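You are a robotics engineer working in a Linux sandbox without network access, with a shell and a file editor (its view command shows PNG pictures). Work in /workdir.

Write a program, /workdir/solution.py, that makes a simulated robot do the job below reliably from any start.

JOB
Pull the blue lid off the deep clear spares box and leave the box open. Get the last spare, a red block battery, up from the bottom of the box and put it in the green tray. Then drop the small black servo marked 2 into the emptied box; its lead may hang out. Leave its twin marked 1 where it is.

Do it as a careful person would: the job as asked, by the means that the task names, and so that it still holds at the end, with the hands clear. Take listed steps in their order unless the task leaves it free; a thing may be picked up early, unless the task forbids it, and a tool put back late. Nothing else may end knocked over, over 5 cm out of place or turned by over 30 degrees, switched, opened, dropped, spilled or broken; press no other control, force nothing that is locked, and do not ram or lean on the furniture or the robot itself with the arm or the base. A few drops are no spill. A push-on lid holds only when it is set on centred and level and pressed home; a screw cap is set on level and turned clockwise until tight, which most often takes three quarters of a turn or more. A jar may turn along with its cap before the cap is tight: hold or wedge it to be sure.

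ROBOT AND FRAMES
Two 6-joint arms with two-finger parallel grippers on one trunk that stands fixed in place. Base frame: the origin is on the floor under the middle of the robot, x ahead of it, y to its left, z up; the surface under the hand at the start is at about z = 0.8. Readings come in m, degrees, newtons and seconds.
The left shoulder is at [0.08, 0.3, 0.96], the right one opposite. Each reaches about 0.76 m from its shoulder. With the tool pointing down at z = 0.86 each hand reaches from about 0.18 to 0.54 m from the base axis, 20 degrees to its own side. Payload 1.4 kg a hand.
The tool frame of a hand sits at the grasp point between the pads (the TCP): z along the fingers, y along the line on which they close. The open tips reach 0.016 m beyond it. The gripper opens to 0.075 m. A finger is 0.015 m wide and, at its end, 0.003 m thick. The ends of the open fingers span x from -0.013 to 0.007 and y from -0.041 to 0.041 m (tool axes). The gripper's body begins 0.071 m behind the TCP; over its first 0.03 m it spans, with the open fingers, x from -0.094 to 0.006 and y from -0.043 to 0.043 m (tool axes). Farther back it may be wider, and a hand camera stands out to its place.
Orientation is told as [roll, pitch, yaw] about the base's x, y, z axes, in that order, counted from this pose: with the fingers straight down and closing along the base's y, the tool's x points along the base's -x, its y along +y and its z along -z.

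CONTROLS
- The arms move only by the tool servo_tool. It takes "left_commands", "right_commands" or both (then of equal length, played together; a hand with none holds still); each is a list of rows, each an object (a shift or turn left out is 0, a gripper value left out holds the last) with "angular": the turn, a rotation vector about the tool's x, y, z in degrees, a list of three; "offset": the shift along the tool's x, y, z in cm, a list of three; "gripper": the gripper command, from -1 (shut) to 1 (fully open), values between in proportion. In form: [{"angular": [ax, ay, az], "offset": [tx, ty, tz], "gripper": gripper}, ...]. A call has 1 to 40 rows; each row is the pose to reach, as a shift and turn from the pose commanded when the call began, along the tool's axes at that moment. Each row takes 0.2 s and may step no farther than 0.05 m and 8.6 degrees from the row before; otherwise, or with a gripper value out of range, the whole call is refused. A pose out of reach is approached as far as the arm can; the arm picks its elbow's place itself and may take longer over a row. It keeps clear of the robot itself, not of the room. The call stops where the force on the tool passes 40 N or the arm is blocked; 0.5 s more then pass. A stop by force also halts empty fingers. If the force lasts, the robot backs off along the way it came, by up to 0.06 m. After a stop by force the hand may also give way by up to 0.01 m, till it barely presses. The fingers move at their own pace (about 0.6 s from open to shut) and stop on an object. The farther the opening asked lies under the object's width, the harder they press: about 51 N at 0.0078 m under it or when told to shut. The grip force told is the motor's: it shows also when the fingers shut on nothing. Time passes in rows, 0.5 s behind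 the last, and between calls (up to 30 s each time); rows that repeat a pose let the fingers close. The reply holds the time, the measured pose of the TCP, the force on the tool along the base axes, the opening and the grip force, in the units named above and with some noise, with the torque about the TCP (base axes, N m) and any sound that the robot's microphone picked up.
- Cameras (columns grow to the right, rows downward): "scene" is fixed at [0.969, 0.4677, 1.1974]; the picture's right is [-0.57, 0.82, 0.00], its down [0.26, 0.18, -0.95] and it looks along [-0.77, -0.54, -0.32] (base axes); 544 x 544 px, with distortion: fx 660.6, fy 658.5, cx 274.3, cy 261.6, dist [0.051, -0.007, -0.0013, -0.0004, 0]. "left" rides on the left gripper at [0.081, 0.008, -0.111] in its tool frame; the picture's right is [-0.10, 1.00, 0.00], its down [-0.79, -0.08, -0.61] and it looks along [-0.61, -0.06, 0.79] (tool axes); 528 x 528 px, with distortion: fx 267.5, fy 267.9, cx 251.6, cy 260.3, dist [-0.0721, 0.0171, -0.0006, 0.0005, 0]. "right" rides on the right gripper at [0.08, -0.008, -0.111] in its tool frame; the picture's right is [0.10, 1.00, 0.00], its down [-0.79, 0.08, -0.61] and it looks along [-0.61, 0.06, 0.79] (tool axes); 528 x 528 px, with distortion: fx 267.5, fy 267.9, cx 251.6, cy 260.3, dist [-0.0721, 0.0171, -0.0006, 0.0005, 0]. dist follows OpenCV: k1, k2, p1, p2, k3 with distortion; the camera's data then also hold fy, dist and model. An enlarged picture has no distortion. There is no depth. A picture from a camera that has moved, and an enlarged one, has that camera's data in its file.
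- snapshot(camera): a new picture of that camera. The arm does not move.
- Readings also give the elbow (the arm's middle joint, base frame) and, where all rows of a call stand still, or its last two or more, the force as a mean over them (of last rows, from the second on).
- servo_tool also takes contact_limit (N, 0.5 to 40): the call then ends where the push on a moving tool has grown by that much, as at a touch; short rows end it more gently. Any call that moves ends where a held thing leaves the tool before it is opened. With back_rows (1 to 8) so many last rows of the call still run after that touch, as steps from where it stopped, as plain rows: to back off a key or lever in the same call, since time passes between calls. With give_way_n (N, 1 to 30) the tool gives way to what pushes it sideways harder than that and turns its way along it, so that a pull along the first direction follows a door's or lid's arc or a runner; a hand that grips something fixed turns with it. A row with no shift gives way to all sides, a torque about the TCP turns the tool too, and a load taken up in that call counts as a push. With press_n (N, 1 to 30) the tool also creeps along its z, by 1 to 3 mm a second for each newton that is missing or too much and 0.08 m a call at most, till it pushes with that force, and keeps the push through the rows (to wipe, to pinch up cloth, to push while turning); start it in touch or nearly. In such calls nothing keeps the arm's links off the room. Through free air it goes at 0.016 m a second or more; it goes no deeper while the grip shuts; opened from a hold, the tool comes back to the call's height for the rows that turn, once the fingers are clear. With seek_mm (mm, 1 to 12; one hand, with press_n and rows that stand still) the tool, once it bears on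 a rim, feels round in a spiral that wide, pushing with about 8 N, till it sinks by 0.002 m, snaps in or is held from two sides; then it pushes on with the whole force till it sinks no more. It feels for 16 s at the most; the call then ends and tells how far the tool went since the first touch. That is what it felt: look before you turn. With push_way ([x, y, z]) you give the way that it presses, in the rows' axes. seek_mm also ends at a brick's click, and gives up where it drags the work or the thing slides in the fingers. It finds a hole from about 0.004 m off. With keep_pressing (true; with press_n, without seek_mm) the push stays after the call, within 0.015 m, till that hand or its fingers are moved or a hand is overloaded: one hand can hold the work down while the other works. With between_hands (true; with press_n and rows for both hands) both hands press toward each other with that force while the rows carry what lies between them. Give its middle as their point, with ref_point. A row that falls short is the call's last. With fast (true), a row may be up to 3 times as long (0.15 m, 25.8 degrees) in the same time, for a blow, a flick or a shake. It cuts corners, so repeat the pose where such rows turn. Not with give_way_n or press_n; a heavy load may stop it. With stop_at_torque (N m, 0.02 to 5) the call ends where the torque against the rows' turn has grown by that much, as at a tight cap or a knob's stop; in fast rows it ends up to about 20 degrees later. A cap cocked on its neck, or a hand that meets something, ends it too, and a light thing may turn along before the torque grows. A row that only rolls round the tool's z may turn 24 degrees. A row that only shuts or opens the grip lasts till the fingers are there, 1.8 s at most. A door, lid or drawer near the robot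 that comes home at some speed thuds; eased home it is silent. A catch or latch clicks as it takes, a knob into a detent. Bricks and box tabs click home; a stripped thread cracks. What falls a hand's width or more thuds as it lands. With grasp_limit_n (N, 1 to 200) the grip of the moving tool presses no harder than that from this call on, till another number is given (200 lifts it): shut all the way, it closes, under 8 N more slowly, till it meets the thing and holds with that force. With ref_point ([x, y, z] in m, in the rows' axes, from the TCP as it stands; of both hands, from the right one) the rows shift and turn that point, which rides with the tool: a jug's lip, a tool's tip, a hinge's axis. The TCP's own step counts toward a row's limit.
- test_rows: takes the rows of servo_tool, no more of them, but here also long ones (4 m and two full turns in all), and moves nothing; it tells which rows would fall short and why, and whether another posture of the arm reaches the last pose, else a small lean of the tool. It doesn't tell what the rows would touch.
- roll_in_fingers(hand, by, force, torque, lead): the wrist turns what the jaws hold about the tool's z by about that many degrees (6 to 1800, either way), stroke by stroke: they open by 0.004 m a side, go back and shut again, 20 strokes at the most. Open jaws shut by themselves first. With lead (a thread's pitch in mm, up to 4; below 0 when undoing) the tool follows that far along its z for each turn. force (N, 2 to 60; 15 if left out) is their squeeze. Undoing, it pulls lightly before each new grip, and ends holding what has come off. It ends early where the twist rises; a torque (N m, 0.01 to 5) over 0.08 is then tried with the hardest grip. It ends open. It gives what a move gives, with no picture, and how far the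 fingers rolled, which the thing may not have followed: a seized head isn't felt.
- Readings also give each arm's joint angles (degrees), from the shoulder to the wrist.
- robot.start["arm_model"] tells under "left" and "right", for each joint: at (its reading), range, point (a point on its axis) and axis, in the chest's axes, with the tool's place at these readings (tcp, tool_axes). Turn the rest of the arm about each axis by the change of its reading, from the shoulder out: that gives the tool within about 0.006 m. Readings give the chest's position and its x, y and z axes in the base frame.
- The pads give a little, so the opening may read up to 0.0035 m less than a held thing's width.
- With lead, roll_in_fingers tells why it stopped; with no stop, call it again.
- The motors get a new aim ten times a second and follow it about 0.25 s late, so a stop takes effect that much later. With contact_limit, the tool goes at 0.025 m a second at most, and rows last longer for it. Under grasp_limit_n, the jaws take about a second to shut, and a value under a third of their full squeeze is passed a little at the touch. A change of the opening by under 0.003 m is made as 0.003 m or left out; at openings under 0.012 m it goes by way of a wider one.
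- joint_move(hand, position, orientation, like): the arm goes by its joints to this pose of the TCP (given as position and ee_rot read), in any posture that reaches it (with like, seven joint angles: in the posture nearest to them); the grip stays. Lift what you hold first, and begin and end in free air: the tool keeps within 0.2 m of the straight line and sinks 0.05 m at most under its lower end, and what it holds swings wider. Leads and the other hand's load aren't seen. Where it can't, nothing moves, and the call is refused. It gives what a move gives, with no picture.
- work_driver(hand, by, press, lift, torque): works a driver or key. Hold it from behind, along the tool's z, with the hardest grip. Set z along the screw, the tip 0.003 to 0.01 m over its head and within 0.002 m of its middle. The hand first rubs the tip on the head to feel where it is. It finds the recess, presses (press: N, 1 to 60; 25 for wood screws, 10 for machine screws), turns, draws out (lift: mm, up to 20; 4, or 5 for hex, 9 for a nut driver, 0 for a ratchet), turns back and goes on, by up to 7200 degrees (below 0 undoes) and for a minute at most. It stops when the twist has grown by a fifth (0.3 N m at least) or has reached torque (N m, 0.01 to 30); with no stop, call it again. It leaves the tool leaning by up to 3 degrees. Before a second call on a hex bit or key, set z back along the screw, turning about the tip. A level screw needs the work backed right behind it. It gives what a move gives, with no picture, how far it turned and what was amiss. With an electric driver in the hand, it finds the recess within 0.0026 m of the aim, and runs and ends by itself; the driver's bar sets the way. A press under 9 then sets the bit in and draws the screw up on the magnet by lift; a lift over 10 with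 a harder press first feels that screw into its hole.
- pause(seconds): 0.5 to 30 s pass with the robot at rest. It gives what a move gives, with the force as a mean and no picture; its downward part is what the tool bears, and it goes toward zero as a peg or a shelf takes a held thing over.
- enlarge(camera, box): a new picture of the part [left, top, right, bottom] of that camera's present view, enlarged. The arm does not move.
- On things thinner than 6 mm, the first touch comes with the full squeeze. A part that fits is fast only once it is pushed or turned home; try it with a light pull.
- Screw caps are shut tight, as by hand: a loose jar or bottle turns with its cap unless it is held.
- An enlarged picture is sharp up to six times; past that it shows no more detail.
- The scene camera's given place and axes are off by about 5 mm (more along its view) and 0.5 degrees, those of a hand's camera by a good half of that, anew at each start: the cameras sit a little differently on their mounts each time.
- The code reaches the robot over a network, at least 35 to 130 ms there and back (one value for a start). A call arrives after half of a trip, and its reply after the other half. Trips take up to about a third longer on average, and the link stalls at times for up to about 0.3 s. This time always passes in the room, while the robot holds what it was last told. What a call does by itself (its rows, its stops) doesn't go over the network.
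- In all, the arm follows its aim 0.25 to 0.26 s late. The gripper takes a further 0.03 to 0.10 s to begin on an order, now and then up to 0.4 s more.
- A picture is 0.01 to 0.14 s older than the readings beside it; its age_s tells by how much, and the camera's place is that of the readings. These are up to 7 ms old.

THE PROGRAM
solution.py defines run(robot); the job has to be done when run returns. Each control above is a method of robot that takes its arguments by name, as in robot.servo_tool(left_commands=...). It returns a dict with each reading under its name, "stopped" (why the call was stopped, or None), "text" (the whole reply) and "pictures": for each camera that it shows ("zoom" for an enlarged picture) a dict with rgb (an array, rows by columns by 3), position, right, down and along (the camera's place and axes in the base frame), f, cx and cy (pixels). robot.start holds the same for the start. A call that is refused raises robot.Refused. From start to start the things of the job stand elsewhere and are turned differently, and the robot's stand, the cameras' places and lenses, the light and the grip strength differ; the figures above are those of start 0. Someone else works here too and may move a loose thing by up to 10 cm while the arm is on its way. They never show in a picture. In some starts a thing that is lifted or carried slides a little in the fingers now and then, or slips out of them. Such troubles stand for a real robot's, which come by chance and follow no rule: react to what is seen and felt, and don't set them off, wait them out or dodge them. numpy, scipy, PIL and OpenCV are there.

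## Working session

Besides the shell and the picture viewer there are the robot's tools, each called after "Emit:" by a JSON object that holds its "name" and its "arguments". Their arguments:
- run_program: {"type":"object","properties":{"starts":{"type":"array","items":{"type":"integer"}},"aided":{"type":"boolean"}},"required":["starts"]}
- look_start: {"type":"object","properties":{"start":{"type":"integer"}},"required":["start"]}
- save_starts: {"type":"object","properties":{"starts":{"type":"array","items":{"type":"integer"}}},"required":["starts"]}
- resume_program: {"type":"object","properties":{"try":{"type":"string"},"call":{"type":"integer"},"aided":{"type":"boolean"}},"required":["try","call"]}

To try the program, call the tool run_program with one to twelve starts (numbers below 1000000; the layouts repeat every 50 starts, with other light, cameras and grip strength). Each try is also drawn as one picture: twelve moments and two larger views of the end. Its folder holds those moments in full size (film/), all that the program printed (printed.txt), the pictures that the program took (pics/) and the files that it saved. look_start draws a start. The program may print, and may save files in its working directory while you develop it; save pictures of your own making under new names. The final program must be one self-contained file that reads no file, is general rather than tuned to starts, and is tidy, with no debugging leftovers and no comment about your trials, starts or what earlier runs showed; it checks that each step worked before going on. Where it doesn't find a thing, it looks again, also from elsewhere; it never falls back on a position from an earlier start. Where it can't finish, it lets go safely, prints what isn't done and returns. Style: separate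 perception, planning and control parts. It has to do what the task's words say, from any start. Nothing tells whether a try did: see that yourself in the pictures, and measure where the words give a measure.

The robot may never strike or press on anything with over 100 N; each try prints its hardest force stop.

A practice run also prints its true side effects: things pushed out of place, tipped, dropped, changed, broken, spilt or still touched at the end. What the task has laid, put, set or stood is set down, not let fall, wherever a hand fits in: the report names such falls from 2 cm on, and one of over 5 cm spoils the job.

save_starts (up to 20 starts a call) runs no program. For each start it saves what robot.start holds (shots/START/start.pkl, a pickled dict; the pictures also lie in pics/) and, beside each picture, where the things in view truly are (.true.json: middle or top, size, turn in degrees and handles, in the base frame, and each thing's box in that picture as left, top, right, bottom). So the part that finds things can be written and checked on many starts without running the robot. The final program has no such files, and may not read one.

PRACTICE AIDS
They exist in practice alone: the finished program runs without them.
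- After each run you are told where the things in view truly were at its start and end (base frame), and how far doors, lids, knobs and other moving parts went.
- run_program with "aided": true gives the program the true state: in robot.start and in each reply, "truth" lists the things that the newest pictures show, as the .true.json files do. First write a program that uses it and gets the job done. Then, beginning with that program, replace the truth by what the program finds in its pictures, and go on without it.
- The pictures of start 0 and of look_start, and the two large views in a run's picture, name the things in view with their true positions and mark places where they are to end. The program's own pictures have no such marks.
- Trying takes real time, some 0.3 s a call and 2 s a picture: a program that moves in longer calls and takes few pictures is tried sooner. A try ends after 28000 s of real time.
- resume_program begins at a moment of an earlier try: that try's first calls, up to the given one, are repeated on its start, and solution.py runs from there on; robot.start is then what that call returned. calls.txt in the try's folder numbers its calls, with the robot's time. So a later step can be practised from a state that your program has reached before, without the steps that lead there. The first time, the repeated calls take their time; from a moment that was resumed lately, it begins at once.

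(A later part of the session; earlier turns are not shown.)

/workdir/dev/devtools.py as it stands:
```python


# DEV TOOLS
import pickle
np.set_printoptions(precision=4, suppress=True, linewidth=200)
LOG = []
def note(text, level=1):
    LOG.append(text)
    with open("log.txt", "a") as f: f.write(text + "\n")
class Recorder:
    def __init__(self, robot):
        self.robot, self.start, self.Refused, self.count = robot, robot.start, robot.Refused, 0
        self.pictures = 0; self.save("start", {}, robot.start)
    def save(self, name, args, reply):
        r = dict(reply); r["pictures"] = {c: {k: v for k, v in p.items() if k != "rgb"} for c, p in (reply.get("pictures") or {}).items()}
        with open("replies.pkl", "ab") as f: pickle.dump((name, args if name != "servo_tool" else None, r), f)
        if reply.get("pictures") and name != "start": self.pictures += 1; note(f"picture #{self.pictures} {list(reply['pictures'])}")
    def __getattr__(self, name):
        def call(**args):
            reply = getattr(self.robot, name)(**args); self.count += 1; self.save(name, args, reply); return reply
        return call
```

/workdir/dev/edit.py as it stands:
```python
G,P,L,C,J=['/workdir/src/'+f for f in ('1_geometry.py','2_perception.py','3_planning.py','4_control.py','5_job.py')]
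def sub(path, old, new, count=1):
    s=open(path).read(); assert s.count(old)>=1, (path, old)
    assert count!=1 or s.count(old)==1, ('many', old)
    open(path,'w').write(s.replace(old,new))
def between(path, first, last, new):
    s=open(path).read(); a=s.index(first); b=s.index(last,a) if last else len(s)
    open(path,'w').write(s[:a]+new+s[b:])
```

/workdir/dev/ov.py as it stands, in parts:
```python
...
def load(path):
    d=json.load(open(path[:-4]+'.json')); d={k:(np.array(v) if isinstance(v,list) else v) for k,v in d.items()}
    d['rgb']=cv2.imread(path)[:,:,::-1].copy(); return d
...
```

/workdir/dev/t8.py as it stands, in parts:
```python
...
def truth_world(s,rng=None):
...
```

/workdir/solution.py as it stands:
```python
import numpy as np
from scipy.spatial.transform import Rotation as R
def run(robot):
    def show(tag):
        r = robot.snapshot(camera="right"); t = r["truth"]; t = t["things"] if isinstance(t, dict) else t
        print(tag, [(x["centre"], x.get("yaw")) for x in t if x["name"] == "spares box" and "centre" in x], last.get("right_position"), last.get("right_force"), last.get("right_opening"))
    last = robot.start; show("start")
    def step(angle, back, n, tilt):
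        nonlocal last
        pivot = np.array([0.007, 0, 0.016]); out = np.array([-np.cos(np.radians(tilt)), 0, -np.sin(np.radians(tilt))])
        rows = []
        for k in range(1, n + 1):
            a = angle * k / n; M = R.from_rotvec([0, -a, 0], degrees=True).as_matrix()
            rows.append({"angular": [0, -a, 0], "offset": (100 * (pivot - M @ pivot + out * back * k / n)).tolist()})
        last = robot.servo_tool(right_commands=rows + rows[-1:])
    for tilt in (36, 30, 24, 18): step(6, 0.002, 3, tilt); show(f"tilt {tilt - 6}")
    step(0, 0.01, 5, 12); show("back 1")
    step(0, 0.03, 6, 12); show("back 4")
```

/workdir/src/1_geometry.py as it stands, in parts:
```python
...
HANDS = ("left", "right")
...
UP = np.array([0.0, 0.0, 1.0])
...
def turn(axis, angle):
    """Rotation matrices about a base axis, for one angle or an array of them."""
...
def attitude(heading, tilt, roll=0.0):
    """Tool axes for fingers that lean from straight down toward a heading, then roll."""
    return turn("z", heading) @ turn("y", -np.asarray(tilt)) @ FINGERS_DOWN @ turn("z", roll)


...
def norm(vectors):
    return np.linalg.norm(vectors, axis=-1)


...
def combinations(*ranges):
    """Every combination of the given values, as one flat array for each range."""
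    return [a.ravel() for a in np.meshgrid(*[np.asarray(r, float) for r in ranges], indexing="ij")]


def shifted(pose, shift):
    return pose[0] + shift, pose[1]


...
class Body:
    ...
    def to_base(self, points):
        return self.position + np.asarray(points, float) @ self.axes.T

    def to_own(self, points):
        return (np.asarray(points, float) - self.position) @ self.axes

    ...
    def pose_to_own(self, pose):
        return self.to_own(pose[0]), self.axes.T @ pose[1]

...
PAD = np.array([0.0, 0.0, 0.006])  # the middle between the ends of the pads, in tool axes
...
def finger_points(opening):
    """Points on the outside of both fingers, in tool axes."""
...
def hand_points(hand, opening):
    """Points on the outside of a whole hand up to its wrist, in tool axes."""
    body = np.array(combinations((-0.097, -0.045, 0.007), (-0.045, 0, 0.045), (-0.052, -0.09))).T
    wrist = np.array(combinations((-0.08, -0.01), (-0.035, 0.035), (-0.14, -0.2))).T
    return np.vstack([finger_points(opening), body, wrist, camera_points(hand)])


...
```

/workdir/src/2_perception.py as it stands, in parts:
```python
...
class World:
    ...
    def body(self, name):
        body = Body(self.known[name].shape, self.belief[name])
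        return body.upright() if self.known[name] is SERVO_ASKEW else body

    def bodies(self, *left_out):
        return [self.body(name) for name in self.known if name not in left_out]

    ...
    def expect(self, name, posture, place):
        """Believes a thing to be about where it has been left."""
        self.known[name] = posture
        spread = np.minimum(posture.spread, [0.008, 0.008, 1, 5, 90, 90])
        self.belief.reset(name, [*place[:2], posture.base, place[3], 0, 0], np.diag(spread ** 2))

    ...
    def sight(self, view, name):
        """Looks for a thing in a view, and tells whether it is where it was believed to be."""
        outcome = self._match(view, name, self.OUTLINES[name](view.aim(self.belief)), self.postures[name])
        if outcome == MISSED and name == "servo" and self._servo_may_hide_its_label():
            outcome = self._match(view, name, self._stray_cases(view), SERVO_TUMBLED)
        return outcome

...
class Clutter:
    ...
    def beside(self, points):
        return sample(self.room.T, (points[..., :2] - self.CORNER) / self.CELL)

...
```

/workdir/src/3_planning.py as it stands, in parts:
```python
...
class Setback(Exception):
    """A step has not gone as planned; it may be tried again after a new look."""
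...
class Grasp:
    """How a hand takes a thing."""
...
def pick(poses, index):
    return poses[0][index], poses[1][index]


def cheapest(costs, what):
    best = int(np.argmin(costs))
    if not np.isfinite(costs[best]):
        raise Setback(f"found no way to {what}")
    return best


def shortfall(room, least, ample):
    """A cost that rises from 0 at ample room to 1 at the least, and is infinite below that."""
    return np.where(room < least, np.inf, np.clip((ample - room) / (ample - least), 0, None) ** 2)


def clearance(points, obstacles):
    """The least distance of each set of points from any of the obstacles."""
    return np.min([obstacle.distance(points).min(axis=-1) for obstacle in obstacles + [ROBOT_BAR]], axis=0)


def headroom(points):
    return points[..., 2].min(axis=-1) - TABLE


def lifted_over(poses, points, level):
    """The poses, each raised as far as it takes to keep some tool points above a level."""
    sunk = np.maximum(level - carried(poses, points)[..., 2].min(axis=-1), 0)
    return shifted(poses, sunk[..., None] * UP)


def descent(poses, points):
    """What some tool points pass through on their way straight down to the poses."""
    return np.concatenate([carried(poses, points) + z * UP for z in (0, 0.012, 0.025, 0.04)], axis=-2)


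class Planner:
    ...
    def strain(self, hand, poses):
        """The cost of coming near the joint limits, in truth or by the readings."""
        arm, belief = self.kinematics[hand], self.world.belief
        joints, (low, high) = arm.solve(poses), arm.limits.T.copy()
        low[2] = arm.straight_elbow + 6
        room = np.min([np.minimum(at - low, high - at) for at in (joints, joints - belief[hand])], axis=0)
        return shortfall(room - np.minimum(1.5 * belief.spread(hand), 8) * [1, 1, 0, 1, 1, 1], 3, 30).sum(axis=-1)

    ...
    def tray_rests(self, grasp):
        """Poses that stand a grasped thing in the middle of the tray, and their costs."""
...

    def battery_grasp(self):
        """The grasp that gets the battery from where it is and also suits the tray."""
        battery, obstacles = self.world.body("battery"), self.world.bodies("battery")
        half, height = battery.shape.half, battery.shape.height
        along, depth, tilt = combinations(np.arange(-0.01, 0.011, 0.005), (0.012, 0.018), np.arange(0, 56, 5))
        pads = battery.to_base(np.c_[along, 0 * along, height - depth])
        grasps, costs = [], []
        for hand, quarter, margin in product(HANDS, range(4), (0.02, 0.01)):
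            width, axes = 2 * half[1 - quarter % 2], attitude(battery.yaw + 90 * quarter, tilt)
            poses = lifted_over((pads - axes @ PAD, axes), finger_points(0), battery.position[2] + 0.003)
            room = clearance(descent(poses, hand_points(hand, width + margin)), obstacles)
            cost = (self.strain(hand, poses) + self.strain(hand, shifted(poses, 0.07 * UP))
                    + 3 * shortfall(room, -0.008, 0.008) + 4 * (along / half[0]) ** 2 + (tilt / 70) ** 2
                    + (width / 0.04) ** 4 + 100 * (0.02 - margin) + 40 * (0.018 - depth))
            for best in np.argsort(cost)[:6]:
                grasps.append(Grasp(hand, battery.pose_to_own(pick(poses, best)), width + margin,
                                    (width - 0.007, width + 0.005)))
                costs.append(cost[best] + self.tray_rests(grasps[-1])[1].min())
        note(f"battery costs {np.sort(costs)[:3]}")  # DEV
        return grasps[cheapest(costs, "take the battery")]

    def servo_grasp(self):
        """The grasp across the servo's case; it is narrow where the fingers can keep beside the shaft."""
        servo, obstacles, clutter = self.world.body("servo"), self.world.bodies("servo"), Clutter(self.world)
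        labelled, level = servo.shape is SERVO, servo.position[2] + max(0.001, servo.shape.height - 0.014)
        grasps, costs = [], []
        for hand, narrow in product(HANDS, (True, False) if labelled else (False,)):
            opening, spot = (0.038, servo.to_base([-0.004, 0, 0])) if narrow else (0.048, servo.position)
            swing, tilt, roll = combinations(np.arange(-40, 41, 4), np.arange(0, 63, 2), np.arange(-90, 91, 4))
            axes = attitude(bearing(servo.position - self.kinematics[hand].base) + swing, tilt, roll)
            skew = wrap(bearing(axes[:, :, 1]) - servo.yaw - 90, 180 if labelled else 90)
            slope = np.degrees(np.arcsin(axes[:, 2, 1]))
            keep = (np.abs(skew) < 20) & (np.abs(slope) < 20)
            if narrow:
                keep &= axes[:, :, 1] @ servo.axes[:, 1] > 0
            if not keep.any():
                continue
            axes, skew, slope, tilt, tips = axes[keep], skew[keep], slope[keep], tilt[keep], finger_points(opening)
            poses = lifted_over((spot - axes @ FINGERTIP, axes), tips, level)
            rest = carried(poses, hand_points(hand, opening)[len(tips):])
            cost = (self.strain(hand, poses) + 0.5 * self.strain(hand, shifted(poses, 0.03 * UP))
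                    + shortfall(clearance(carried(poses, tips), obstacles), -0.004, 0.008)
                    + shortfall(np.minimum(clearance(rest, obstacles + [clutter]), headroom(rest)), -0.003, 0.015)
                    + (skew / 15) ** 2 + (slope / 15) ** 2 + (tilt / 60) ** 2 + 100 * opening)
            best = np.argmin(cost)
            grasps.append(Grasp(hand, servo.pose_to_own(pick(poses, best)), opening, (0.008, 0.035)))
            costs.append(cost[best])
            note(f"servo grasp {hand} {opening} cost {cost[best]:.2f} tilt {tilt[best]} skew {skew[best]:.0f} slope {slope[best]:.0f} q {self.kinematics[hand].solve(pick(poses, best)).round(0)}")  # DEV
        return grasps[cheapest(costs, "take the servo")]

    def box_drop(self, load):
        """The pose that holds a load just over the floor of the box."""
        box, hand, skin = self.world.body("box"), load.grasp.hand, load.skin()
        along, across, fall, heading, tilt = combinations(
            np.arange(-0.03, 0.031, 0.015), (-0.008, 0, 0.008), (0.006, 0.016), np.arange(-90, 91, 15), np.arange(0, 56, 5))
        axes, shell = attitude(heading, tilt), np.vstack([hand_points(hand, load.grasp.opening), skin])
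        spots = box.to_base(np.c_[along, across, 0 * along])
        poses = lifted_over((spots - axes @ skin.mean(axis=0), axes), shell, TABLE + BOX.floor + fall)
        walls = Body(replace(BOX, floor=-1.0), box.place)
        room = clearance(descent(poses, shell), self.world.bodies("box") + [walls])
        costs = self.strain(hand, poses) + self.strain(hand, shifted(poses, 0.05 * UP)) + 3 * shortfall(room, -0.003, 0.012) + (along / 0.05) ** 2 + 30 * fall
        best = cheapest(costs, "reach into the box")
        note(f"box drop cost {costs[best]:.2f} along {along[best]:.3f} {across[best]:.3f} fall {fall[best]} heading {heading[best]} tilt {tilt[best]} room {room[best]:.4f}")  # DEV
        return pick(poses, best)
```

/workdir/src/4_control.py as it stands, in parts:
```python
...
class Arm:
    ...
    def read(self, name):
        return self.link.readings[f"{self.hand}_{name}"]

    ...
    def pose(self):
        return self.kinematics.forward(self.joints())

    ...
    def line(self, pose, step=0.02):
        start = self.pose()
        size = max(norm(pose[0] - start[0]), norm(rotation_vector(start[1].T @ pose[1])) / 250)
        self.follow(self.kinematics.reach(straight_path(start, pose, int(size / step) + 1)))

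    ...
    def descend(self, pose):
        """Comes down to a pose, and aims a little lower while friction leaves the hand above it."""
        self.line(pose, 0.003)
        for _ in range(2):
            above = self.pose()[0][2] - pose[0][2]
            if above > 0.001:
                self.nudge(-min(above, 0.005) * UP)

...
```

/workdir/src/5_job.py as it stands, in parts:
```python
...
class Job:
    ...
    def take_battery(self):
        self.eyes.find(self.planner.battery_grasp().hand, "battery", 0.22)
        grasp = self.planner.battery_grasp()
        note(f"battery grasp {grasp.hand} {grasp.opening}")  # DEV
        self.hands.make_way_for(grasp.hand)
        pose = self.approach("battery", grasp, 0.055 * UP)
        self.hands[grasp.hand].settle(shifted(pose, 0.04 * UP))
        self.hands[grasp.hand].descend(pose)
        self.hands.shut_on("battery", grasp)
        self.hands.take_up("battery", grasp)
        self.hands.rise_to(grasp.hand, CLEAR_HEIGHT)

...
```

View /workdir/tmp/m.png

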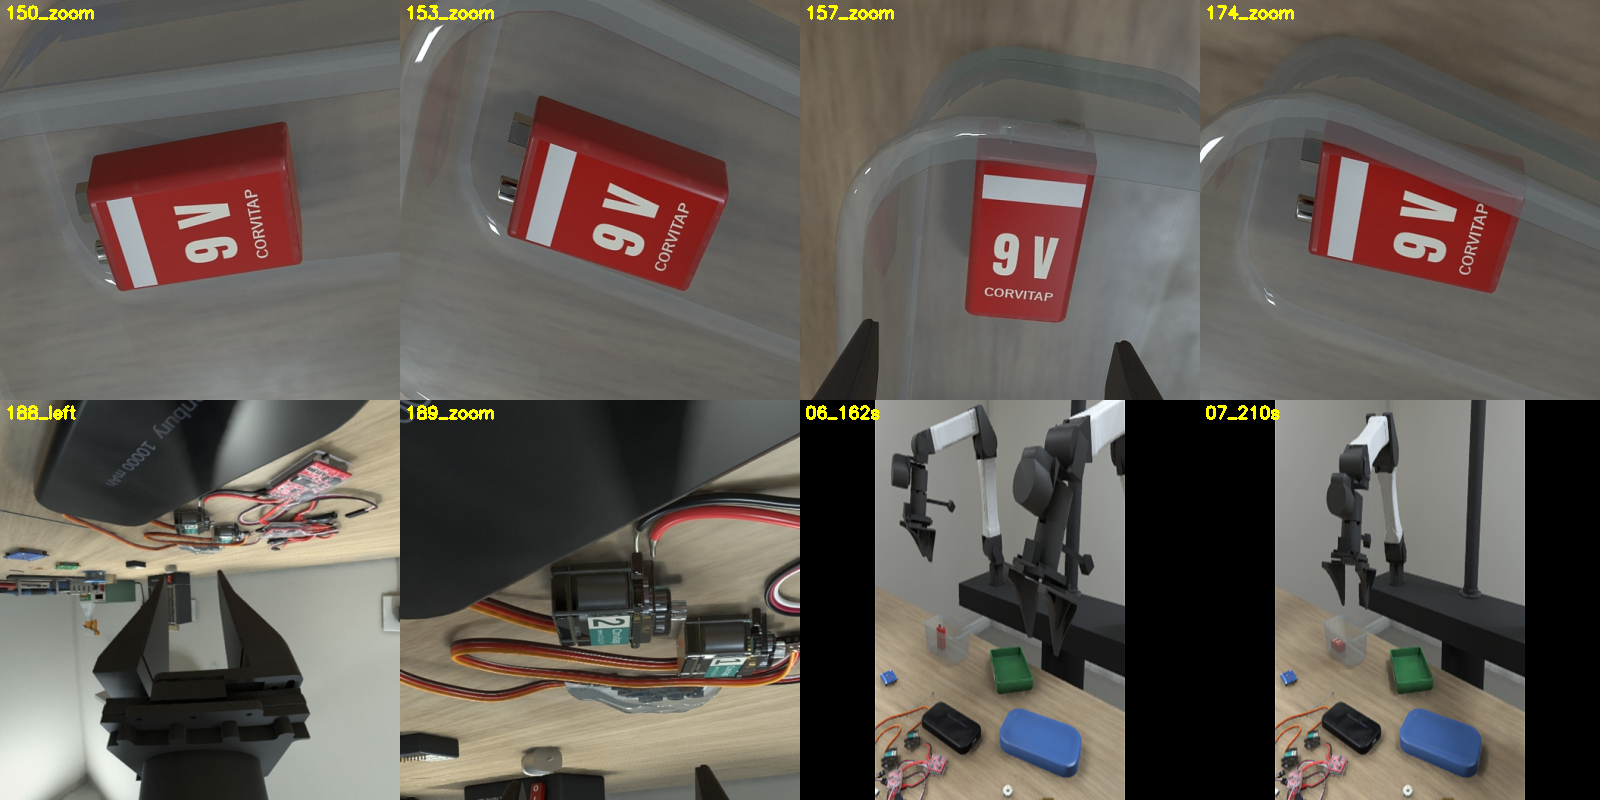

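```bash
cd /workdir && python3 - <<'E'
exec(open('dev/edit.py').read())
sub(L,'''def headroom(points):''','''def room_within(vessel, points):
    """How far each set of points keeps inside the walls of a vessel or above its rim."""
    own = vessel.to_own(points)
    return np.maximum(-vessel.shape.beside(own) - vessel.shape.wall, own[..., 2] - vessel.shape.height).min(axis=-1)


def headroom(points):''')
between(L,'    def battery_grasp','    def servo_grasp','''    def battery_grasp(self):
        """The grasp that gets the battery from where it is and also suits the tray.

        Close to a wall, the fingers may stand off centre and lean away from it.
        """
        battery, box, obstacles = self.world.body("battery"), self.world.body("box"), self.world.bodies("battery")
        half, height = battery.shape.half, battery.shape.height
        along, aside, depth, tilt, lean = combinations((-0.4, 0, 0.4), (-1, 0, 1), (0.012, 0.018),
                                                       np.arange(0, 56, 5), (-14, 0, 14))
        grasps, costs = [], []
        for hand, quarter, margin in product(HANDS, range(4), (0.02, 0.01)):
            width, heading = 2 * half[1 - quarter % 2], turn("z", battery.yaw + 90 * quarter)
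            axes = heading @ turn("x", lean) @ attitude(0, tilt)
            pads = battery.to_base(np.c_[along * half[0], 0 * along, height - depth]) \\
                + np.outer(aside * (margin / 2 - 0.003), heading[:, 1])
            poses = lifted_over((pads - axes @ PAD, axes), finger_points(width + margin), battery.position[2] + 0.003)
            cost = (self.strain(hand, poses) + self.strain(hand, shifted(poses, 0.07 * UP)) + 4 * along ** 2
                    + 0.8 * aside ** 2 + (lean / 12) ** 2 + (tilt / 70) ** 2 + (width / 0.04) ** 4
                    + 100 * (0.02 - margin) + 40 * (0.018 - depth))
            poses, cost = pick(poses, np.isfinite(cost)), cost[np.isfinite(cost)]
            room = clearance(descent(poses, hand_points(hand, width + margin)), obstacles)
            if box.beside(battery.middle) < 0:
                room = np.minimum(room, room_within(box, descent(poses, finger_points(width + margin))))
            cost += 4 * shortfall(room, -0.007, 0.008)
            for best in np.argsort(cost)[:6]:
                grasps.append(Grasp(hand, battery.pose_to_own(pick(poses, best)), width + margin,
                                    (width - 0.007, width + 0.005)))
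                costs.append(cost[best] + self.tray_rests(grasps[-1])[1].min())
        note(f"battery costs {np.sort(costs)[:3]} {grasps[np.argmin(costs)].pose[0]} z {grasps[np.argmin(costs)].pose[1][:, 2]}")  # DEV
        return grasps[cheapest(costs, "take the battery")]

''')
sub(L,'''    best = int(np.argmin(costs))
    if not np.isfinite(costs[best]):
        raise Setback(f"found no way to {what}")
    return best''','''    if not np.isfinite(costs).any():
        raise Setback(f"found no way to {what}")
    return int(np.argmin(costs))''')
sub(L,'''        room = clearance(descent(poses, shell), self.world.bodies("box") + [walls])
        costs = self.strain(hand, poses) + self.strain(hand, shifted(poses, 0.05 * UP)) + 3 * shortfall(room, -0.003, 0.012) + (along / 0.05) ** 2 + 30 * fall
''','''        room = np.minimum(clearance(descent(poses, shell), self.world.bodies("box") + [walls]),
                          room_within(box, descent(poses, np.vstack([finger_points(load.grasp.opening), skin]))))
        costs = (self.strain(hand, poses) + self.strain(hand, shifted(poses, 0.05 * UP))
                 + 3 * shortfall(room, -0.002, 0.012) + (along / 0.05) ** 2 + 30 * fall)
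''')
sub(C,'''        self.line(pose, 0.003)
        for _ in range(2):''','''        self.line(pose, 0.003)
        if norm(self.pose()[0] - pose[0]) > 0.015:
            raise Setback(f"something is in the way of the {self.hand} hand")
        for _ in range(2):''')
sub(J,'''        grasp = self.planner.battery_grasp()
        note(f"battery grasp''','''        self.world.sight(self.world.wide_views[-1], "box")
        grasp = self.planner.battery_grasp()
        note(f"battery grasp''')
E
cat > dev/t12.py <<'E'
exec(open('/workdir/dev/t8.py').read().split("if __name__")[0])
for s in map(int,sys.argv[1:]):
    S,T,W,P=truth_world(s); c=W.body('box').position
    for k,dx,dy,yaw in [(0,0,-.03,90),(1,.018,-.035,86),(1,-.02,0,90),(1,.008,-.03,0),(1,0,-.054,0),(2,.024,.03,90),(0,.024,-.05,90),(1,.01,.04,45),(1,.075,0,90),(1,0,.12,30)]:
        W.expect('battery',W.postures['battery'][k],[c[0]+dx,c[1]+dy,0,yaw,0,0]); LOG.clear(); t=time.time()
        try: g=P.battery_grasp(); print(s,k,dx,dy,yaw,g.hand,round(g.opening,3),LOG[-1][14:],f'{time.time()-t:.1f}s')
        except Setback as e: print(s,k,dx,dy,yaw,e)
E
python3 dev/t12.py 5 8; python3 dev/t8.py 0 2 13 8; grep -A22 'battery grasp' runs/028_start14/log.txt | tail -22 | cut -c1-140 | grep -v picture
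```

```text
5 0 0 -0.03 90 right 0.038 [0.1227 0.1296 0.1637] [-0.001  -0.      0.0339] z [ 0.1736  0.     -0.9848] 0.9s
5 1 0.018 -0.035 86 right 0.066 [4.6655 4.777  4.9055] [0.0092 0.003  0.0204] z [-0.    -0.5   -0.866] 0.9s
5 1 -0.02 0 90 right 0.066 [2.7497 2.8314 2.8563] [-0.     0.001  0.02 ] z [-0.     -0.1736 -0.9848] 1.0s
5 1 0.008 -0.03 0 right 0.046 [1.2644 1.2863 1.3796] [-0.0021  0.      0.0204] z [ 0.342   0.     -0.9397] 0.9s
5 1 0 -0.054 0 right 0.046 [5.3766 5.3838 5.4526] [-0.0005  0.0084  0.0253] z [ 0.0872 -0.241  -0.9666] 0.9s
5 2 0.024 0.03 90 right 0.066 [4.4585 4.6985 4.8697] [-0.0092  0.0034  0.0201] z [-0.     -0.5736 -0.8192] 1.0s
5 0 0.024 -0.05 90 right 0.046 [3.4538 3.5684 3.5964] [0.0122 0.0034 0.0389] z [-0.     -0.5736 -0.8192] 0.8s
5 1 0.01 0.04 45 right 0.036 [2.7191 2.892  2.9164] [-0.003   0.      0.0204] z [ 0.5    0.    -0.866] 0.9s
5 1 0.075 0 90 right 0.066 [2.1352 2.1709 2.1713] [-0.      0.0016  0.0203] z [-0.     -0.2588 -0.9659] 0.7s
5 1 0 0.12 30 right 0.046 [1.5481 1.7752 1.7881] [-0.0016 -0.      0.0203] z [ 0.2588 -0.     -0.9659] 1.1s
8 0 0 -0.03 90 right 0.028 [1.4286 1.6053 1.6156] [-0.0034 -0.      0.0329] z [ 0.5736 -0.     -0.8192] 0.9s
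8 1 0.018 -0.035 86 right 0.066 [4.8589 5.0569 5.0949] [0.0092 0.0034 0.0201] z [-0.     -0.5736 -0.8192] 0.8s
8 1 -0.02 0 90 left 0.066 [6.0522 6.2922 6.682 ] [0.0014 0.0021 0.0286] z [-0.2273 -0.342  -0.9118] 1.0s
8 1 0.008 -0.03 0 left 0.046 [2.8102 2.8464 3.0502] [-0.0034  0.0012  0.0259] z [ 0.5736 -0.1982 -0.7948] 0.8s
8 1 0 -0.054 0 right 0.046 [5.6743 5.7356 5.8076] [-0.003   0.0083  0.0261] z [ 0.5    -0.2095 -0.8403] 0.8s
8 2 0.024 0.03 90 right 0.066 [4.4635 4.7035 4.8756] [-0.0092  0.0034  0.0201] z [-0.     -0.5736 -0.8192] 0.8s
8 0 0.024 -0.05 90 right 0.046 [3.5002 3.5964 3.605 ] [0.0122 0.0034 0.0389] z [-0.     -0.5736 -0.8192] 0.8s
8 1 0.01 0.04 45 right 0.046 [2.9253 3.1653 3.1972] [-0.0034 -0.      0.0201] z [ 0.5736  0.     -0.8192] 1.0s
8 1 0.075 0 90 right 0.046 [2.8088 2.8996 2.9049] [-0.0042 -0.      0.0193] z [ 0.7071  0.     -0.7071] 0.5s
8 1 0 0.12 30 left 0.046 [2.1011 2.1395 2.1635] [-0.0016  0.0014  0.026 ] z [ 0.2588 -0.2337 -0.9372] 1.0s
0 r tilt 20 hd 90 op 0.038 [0.147 | left 0.038 cost 4.26 tilt 38.0 skew 2 slope 1 q [ 22.  65.  48.  30.  82. -13.] | cost 0.41 along -0.015 0.008 fall 0.006 heading 0.0 tilt 30.0 room 0.0100 1.1 3.6s
2 r tilt 15 hd -0 op 0.046 [0.236 | left 0.038 cost 6.50 tilt 58.0 skew 3 slope 12 q [ 20.  77.  36.  10.  83. -19.] | cost 0.76 along -0.015 0.008 fall 0.016 heading -15.0 tilt 40.0 room 0.0104 0.8 3.3s
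13 r tilt 25 hd 90 op 0.038 [0.573 | left 0.038 cost 4.49 tilt 46.0 skew -0 slope 1 q [ 15.  67.  46.  23.  73. -19.] | cost 0.21 along 0.000 0.008 fall 0.006 heading 0.0 tilt 30.0 room 0.0121 0.9 3.3s
8 r tilt 35 hd 90 op 0.028 [1.428 | left 0.038 cost 5.66 tilt 56.0 skew 7 slope 5 q [ 14.  73.  42.  10.  78. -14.] | cost 0.34 along -0.015 0.008 fall 0.006 heading 0.0 tilt 35.0 room 0.0122 0.8 3.0s
200.6 l [ 0.4338 -0.1798  0.8822] F=[3.7, -2.0, 1.2] op=0.038 gf=0.0 q=[ 45.  60.  44.  42.  58. -35.]  
fit battery left n=217 misfit=0.15 surprise=2.4 share=0.94 h=0.046 [ 0.4335 -0.1844  0.8011 90.6524  0.0106 -0.057 ]
201.7 l [ 0.4323 -0.1784  0.867 ] F=[4.8, -3.9, -1.1] op=0.038 gf=0.1 q=[ 45.  59.  48.  39.  59. -34.]  
202.6 l [ 0.4332 -0.1797  0.8701] F=[-1.5, 1.4, -2.2] op=0.038 gf=0.1 q=[ 45.  59.  48.  39.  59. -34.]  
203.6 l [ 0.4342 -0.1797  0.8706] F=[2.4, -2.7, -0.9] op=0.038 gf=0.0 q=[ 45.  59.  48.  39.  59. -34.]  
206.9 l [ 0.4342 -0.1831  0.8357] F=[4.3, -2.2, 4.9] op=0.0374 gf=0.0 q=[ 45.  61.  53.  32.  59. -34.]  
207.9 l [ 0.4343 -0.1835  0.8353] F=[0.4, 1.0, 6.2] op=0.0374 gf=0.1 q=[ 45.  61.  53.  32.  59. -34.]  
208.8 l [ 0.4346 -0.1843  0.8358] F=[6.3, -4.5, 5.7] op=0.0374 gf=0.0 q=[ 45.  61.  53.  31.  59. -34.]  
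211.0 l [ 0.433  -0.1824  0.8265] F=[-1.0, 2.0, 2.4] op=0.0167 gf=58.0 q=[ 45.  62.  54.  30.  58. -34.]  
213.9 l [ 0.4321 -0.1785  0.8935] F=[-5.1, 3.6, -0.8] op=0.0166 gf=58.1 q=[ 45.  61.  39.  48.  58. -34.]  
218.9 l [0.4607 0.2017 0.876 ] F=[3.9, 0.3, 0.6] op=0.0166 gf=58.2 q=[  1.  27. 100.  44.  44. -74.]  
fit tray left n=282 misfit=2.29 surprise=5.3 share=0.88 h=0.0215 [  0.4605   0.1977   0.7999 168.1072  -0.074   -0.0813]
224.8 l [0.4485 0.1948 0.9435] F=[-0.4, 2.3, -2.1] op=0.0166 gf=58.0 q=[14. 25. 82. 61. 88. -0.]  
fit tray left n=214 misfit=0.16 surprise=0.2 share=1.00 h=0.0215 [  0.4602   0.1983   0.8    167.9712  -0.0788  -0.0452]
230.7 l [0.4579 0.2005 0.8695] F=[-0.9, -0.1, 0.8] op=0.0166 gf=57.5 q=[  1.  28. 100.  44.  44. -74.]  
232.4 l [0.4606 0.199  0.8436] F=[-2.8, 0.6, 7.2] op=0.0166 gf=58.0 q=[  1.  30. 103.  38.  43. -74.]  
234.6 l [0.4667 0.1929 0.8426] F=[-1.2, 1.6, 11.2] op=0.0166 gf=58.0 q=[  1.  31. 104.  34.  40. -73.]  
```

```bash
cd /workdir && ls && cat build.sh && wc -l src/* && cat src/1_geometry.py
```

```text
__pycache__
build.sh
dev
pics
runs
shots
solution.py
src
start0
tmp
#!/bin/bash
# build.sh dev [job file] | final
cd /workdir
if [ "$1" = final ]; then cat src/1_*.py src/2_*.py src/3_*.py src/4_*.py src/5_*.py | grep -v '# DEV' > solution.py
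else cat src/1_*.py dev/devtools.py src/2_*.py src/3_*.py src/4_*.py ${2:-src/5_job.py} > solution.py; fi
python3 -m py_compile solution.py && wc -l solution.py
  306 src/1_geometry.py
  610 src/2_perception.py
  295 src/3_planning.py
  214 src/4_control.py
  356 src/5_job.py
 1781 total
"""Open the spares box, put its battery in the tray and put servo 2 in the box.

The parts, in order: geometry, perception, planning, control, the job.
Lengths are in metres and angles in degrees, in the base frame unless a note says otherwise.
A pose is a pair (position, axes); the place of a thing is (x, y, z, yaw, pitch, roll).
"""
import copy
from contextlib import suppress
from dataclasses import dataclass, replace
from functools import partial
from itertools import product

import cv2
import numpy as np
from scipy import ndimage
from scipy.optimize import least_squares
from scipy.spatial.transform import Rotation

# ======================================================================================
# Geometry
# ======================================================================================

HANDS = ("left", "right")
TABLE = 0.8
UP = np.array([0.0, 0.0, 1.0])
FINGERS_DOWN = np.diag([-1.0, 1.0, -1.0])
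FULL_OPENING = 0.075
JOINTS = [0, 1, 3, 4, 5, 6]  # the entries of a joint reading that move


def turn(axis, angle):
    """Rotation matrices about a base axis, for one angle or an array of them."""
    i, j = {"x": (1, 2), "y": (2, 0), "z": (0, 1)}[axis]
    angle = np.radians(angle)
    matrix = np.zeros(np.shape(angle) + (3, 3))
    matrix[..., 3 - i - j, 3 - i - j] = 1
    matrix[..., i, i] = matrix[..., j, j] = np.cos(angle)
    matrix[..., j, i] = np.sin(angle)
    matrix[..., i, j] = -np.sin(angle)
    return matrix


def attitude(heading, tilt, roll=0.0):
    """Tool axes for fingers that lean from straight down toward a heading, then roll."""
    return turn("z", heading) @ turn("y", -np.asarray(tilt)) @ FINGERS_DOWN @ turn("z", roll)


def rotate(axes, vector):
    return np.einsum("...ij,...j->...i", axes, vector)


def inverse(axes):
    return np.swapaxes(axes, -1, -2)


def rotation_vector(axes):
    return Rotation.from_matrix(axes).as_rotvec(degrees=True)


def from_rotation_vector(vector):
    return Rotation.from_rotvec(vector, degrees=True).as_matrix()


def norm(vectors):
    return np.linalg.norm(vectors, axis=-1)


def bearing(vector):
    return np.degrees(np.arctan2(vector[..., 1], vector[..., 0]))


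def wrap(angle, period=360):
    return (angle + period / 2) % period - period / 2


def combinations(*ranges):
    """Every combination of the given values, as one flat array for each range."""
    return [a.ravel() for a in np.meshgrid(*[np.asarray(r, float) for r in ranges], indexing="ij")]


def shifted(pose, shift):
    return pose[0] + shift, pose[1]


def straight_path(start, end, steps):
    """Evenly spaced poses from just after one pose up to another."""
    share = np.arange(1, steps + 1)[:, None] / steps
    swing = rotation_vector(start[1].T @ end[1])
    return start[0] + share * (end[0] - start[0]), start[1] @ from_rotation_vector(share * swing)


def subdivided(corners, parts):
    """Points along a closed line, so many to each of its sides."""
    share = (np.arange(parts)[:, None] + 0.5) / parts
    sides = np.roll(corners, -1, axis=0) - corners
    return (corners[:, None] + share * sides[:, None]).reshape(-1, corners.shape[1])


def ring(half, radius, z, steps=8):
    """Points round a rectangle with rounded corners."""
    points = []
    for quarter, side in enumerate([(1, 1), (-1, 1), (-1, -1), (1, -1)]):
        angle = np.linspace(0, np.pi / 2, steps) + quarter * np.pi / 2
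        centre = (np.asarray(half) - radius) * side
        points.append(centre + radius * np.c_[np.cos(angle), np.sin(angle)])
    return np.c_[np.vstack(points), np.full(4 * steps, z)]


@dataclass(frozen=True)
class Shape:
    """A block or an open vessel with rounded corners, its long side along its own x."""

    half: tuple  # half length and half width at the top
    radius: float
    height: float
    taper: float = 0.0  # how much the half sizes shrink toward the bottom
    bevel: float = 0.0  # radius of the top edge
    wall: float = 0.0  # wall thickness of a vessel; none for a block
    floor: float = 0.0

    def hull(self):
        half = np.array(self.half)
        rings = [ring(half - self.taper, self.radius, 0.0)]
        for angle in np.radians([0, 30, 60, 90] if self.bevel else [0]):
            inset = self.bevel * (1 - np.cos(angle))
            z = self.height - self.bevel * (1 - np.sin(angle))
            rings.append(ring(half - inset, self.radius - inset, z))
        return np.vstack(rings)

    def skin(self):
        """Points all round the bottom and the top edge."""
        edge = subdivided(ring(self.half, self.radius, 0.0, 3), 3)
        return np.vstack([edge, edge + self.height * UP])

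    def face(self):
        """Points all over the top."""
        edge = subdivided(ring(self.half, self.radius, self.height, 3), 3)
        return np.vstack([edge * [share, share, 1] for share in np.linspace(0, 1, 6)])

    def beside(self, points):
        """Signed distance of points from the side wall, seen from above."""
        depth = np.clip(1 - points[..., 2] / self.height, 0, 1)
        over = np.abs(points[..., :2]) - self.half + self.radius + self.taper * depth[..., None]
        return norm(np.maximum(over, 0)) + np.minimum(over.max(-1), 0) - self.radius

    def distance(self, points):
        side, above = self.beside(points), points[..., 2] - self.height
        gap = np.abs(side + self.wall / 2) - self.wall / 2 if self.wall else side
        gap = np.where((gap > 0) & (above > 0), np.hypot(gap, above), np.maximum(gap, above))
        return np.where(side < 0, np.minimum(gap, points[..., 2] - self.floor), gap)


class Body:
    """A shape at a place."""

    def __init__(self, shape, place):
        self.shape, self.place = shape, np.array(place, float)
        self.position, self.yaw = self.place[:3], self.place[3]
        self.axes = turn("z", place[3]) @ turn("y", place[4]) @ turn("x", place[5])
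        self.middle = self.to_base([0, 0, shape.height / 2])

    def upright(self):
        """The body set level, with its middle and its lowest point where they are."""
        lowest = self.to_base(self.shape.skin())[:, 2].min()
        return Body(self.shape, [*self.middle[:2], max(lowest, TABLE), self.yaw, 0, 0])

    def to_base(self, points):
        return self.position + np.asarray(points, float) @ self.axes.T

    def to_own(self, points):
        return (np.asarray(points, float) - self.position) @ self.axes

    def pose_to_base(self, pose):
        return self.to_base(pose[0]), self.axes @ pose[1]

    def pose_to_own(self, pose):
        return self.to_own(pose[0]), self.axes.T @ pose[1]

    def beside(self, points):
        return self.shape.beside(self.to_own(points))

    def distance(self, points):
        return self.shape.distance(self.to_own(points))


BOX = Shape((0.081, 0.045), 0.026, 0.061, taper=0.008, wall=0.005, floor=0.004)
LID = Shape((0.085, 0.049), 0.030, 0.017, bevel=0.003)
LID_SEAT = 0.051  # height of the lid's lower edge on the shut box
LID_RECESS = 0.010  # height of the lid's sunken middle over its lower edge
LID_RIM = (0.079, 0.043)  # half length and half width of the raised rim round that middle
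TRAY = Shape((0.075, 0.050), 0.008, 0.0215, taper=0.002, wall=0.006, floor=0.003)
BATTERY_SHAPES = [Shape((0.013, 0.0088), 0.002, 0.046),  # upright, flat and on edge
                  Shape((0.023, 0.013), 0.001, 0.0175), Shape((0.023, 0.0088), 0.001, 0.026)]
SERVO = Shape((0.0113, 0.012), 0.001, 0.012)  # x runs along its label, toward the teal end
SERVO_CASES = [Shape((0.013, 0.0113), 0.003, 0.012),  # its rough bulk: flat, on edge and on end
               Shape((0.013, 0.006), 0.003, 0.0225), Shape((0.0113, 0.006), 0.003, 0.026)]
ROBOT_BAR = Body(Shape((0.15, 0.4), 0.001, 0.11), (0, 0, TABLE, 0, 0, 0))

PAD = np.array([0.0, 0.0, 0.006])  # the middle between the ends of the pads, in tool axes
FINGERTIP = np.array([0.005, 0.0, 0.014])  # between the corners that reach lowest
CAMERA_HOUSING = np.array([0.087, 0.008, -0.122])  # of the left hand; the right one mirrors it


def finger_points(opening):
    """Points on the outside of both fingers, in tool axes."""
    points = []
    for z in (0.016, 0.008, 0.0, -0.012, -0.024, -0.036, -0.05):
        front = -0.005 - 0.93 * (0.016 - z)
        thickness = np.interp(z, (-0.05, -0.012, 0.016), (0.027, 0.0075, 0.0028))
        for x, share in ((0.007, 0), (0.007, 1), (front / 2, 0.8), (front, 0), (front, 0.5)):
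            points += [(x, side * (opening / 2 + share * thickness), z) for side in (-1, 1)]
    return np.array(points)


def camera_points(hand):
    centre = CAMERA_HOUSING * [1, 1 if hand == "left" else -1, 1]
    corners = np.array(combinations(*[(-0.011, 0, 0.011)] * 3)).T @ turn("y", -37.6).T
    stalk = np.linspace([0.0, 0.0, -0.12], centre, 5)
    return np.vstack([centre + corners, stalk])


def hand_points(hand, opening):
    """Points on the outside of a whole hand up to its wrist, in tool axes."""
    body = np.array(combinations((-0.097, -0.045, 0.007), (-0.045, 0, 0.045), (-0.052, -0.09))).T
    wrist = np.array(combinations((-0.08, -0.01), (-0.035, 0.035), (-0.14, -0.2))).T
    return np.vstack([finger_points(opening), body, wrist, camera_points(hand)])


def carried(pose, points):
    """Points given in tool axes, in the base frame, for one pose or an array of poses."""
    return np.asarray(pose[0])[..., None, :] + points @ inverse(pose[1])


class Kinematics:
    """One arm: a turret, three pitch joints in one plane, and a two-joint wrist."""

    def __init__(self, start, hand):
        model = start["arm_model"][hand]
        at = np.array(model["at"], float)[JOINTS]
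        point = np.array(model["point"], float)[JOINTS] + start["chest position"]
        roll_axis = np.array(model["axis"][6], float)
        tcp = np.array(model["tcp"], float) + start["chest position"]
        axes = Rotation.from_matrix(np.array(model["tool_axes"]).T).as_matrix()
        cross = point[5] + roll_axis * ((point[4] - point[5]) @ roll_axis)
        self.side = 1 if hand == "left" else -1  # the right arm's joints mirror the left's
        self.limits = np.array(model["range"], float)[JOINTS]
        self.base = point[0] * [1, 1, 0]
        self.cross = axes.T @ (cross - tcp)  # where the wrist's two axes meet, in tool axes
        plane = ((np.vstack([point[1:4], cross]) - self.base) @ turn("z", -self.side * at[0]))[:, [2, 0]]
        links = np.diff(plane, axis=0)
        self.shoulder, self.lengths = plane[0], norm(links)
        self.zero = wrap(bearing(links) - np.cumsum(at[1:4]))
        self.straight_elbow = self.zero[0] - self.zero[1]

    def forward(self, joints):
        joints = np.asarray(joints, float)
        pitch = np.cumsum(joints[..., 1:4], axis=-1)
        slope = np.radians(pitch + self.zero)
        height = self.shoulder[0] + np.cos(slope) @ self.lengths
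        reach = self.shoulder[1] + np.sin(slope) @ self.lengths
        turret = turn("z", -self.side * joints[..., 0])
        wrist = turn("x", self.side * (joints[..., 4] - 90)) @ turn("z", self.side * joints[..., 5])
        axes = turret @ turn("y", pitch[..., 2] - 180) @ wrist @ FINGERS_DOWN
        cross = self.base + rotate(turret, np.stack([reach, 0 * reach, height], axis=-1))
        return cross - axes @ self.cross, axes

    def solve(self, pose):
        """Joint angles with the elbow up; out of reach, the elbow reads straighter than straight."""
        position, axes = pose
        cross = position + axes @ self.cross - self.base
        heading = bearing(cross)
        wrist = turn("z", -heading) @ axes @ FINGERS_DOWN
        pitch = 180 + np.degrees(np.arctan2(wrist[..., 0, 2], wrist[..., 2, 2]))
        sway = -np.degrees(np.arcsin(np.clip(wrist[..., 1, 2], -1, 1)))
        roll = np.degrees(np.arctan2(wrist[..., 1, 0], wrist[..., 1, 1]))
        upper, fore, last = self.lengths
        slope = np.radians(pitch + self.zero[2])
        rise = cross[..., 2] - self.shoulder[0] - last * np.cos(slope)
        reach = norm(cross[..., :2]) - self.shoulder[1] - last * np.sin(slope)
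        cosine = (rise ** 2 + reach ** 2 - upper ** 2 - fore ** 2) / (2 * upper * fore)
        bend = np.arccos(np.clip(cosine, -1, 1))
        lean = np.arctan2(reach, rise) - np.arctan2(fore * np.sin(bend), upper + fore * np.cos(bend))
        shoulder = np.degrees(lean) - self.zero[0]
        elbow = np.degrees(bend - np.sqrt(2 * np.maximum(cosine - 1, 0))) + self.straight_elbow
        return np.stack([-self.side * heading, wrap(shoulder), elbow, wrap(pitch - shoulder - elbow),
                         90 + self.side * sway, self.side * roll], axis=-1)

    def reach(self, pose):
        """Like solve, but where the arm is too short the tool leans outward until it gets there."""
        position, axes = pose
        plane, lean = turn("z", bearing(position - self.base)), np.zeros(np.shape(position)[:-1])
        while True:
            joints = self.solve((position, plane @ turn("y", -lean) @ inverse(plane) @ axes))
            short = (joints[..., 2] < self.straight_elbow + 8) & (lean < 40)
            if not short.any():
                return joints
            lean = lean + 0.25 * short

    def fit(self, joints, pose):
        """The joint angles that agree best with a joint reading and a finer pose reading."""
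        positions, axes = self.forward(joints + np.vstack([np.zeros(6), 0.01 * np.eye(6)]))
        miss = np.c_[(positions - pose[0]) / 0.0001, rotation_vector(axes @ pose[1].T) / 0.15]
        slopes = np.vstack([(miss[1:] - miss[0]).T / 0.01, np.eye(6) / 0.15])
        return joints - np.linalg.lstsq(slopes, np.r_[miss[0], np.zeros(6)], rcond=None)[0]
```

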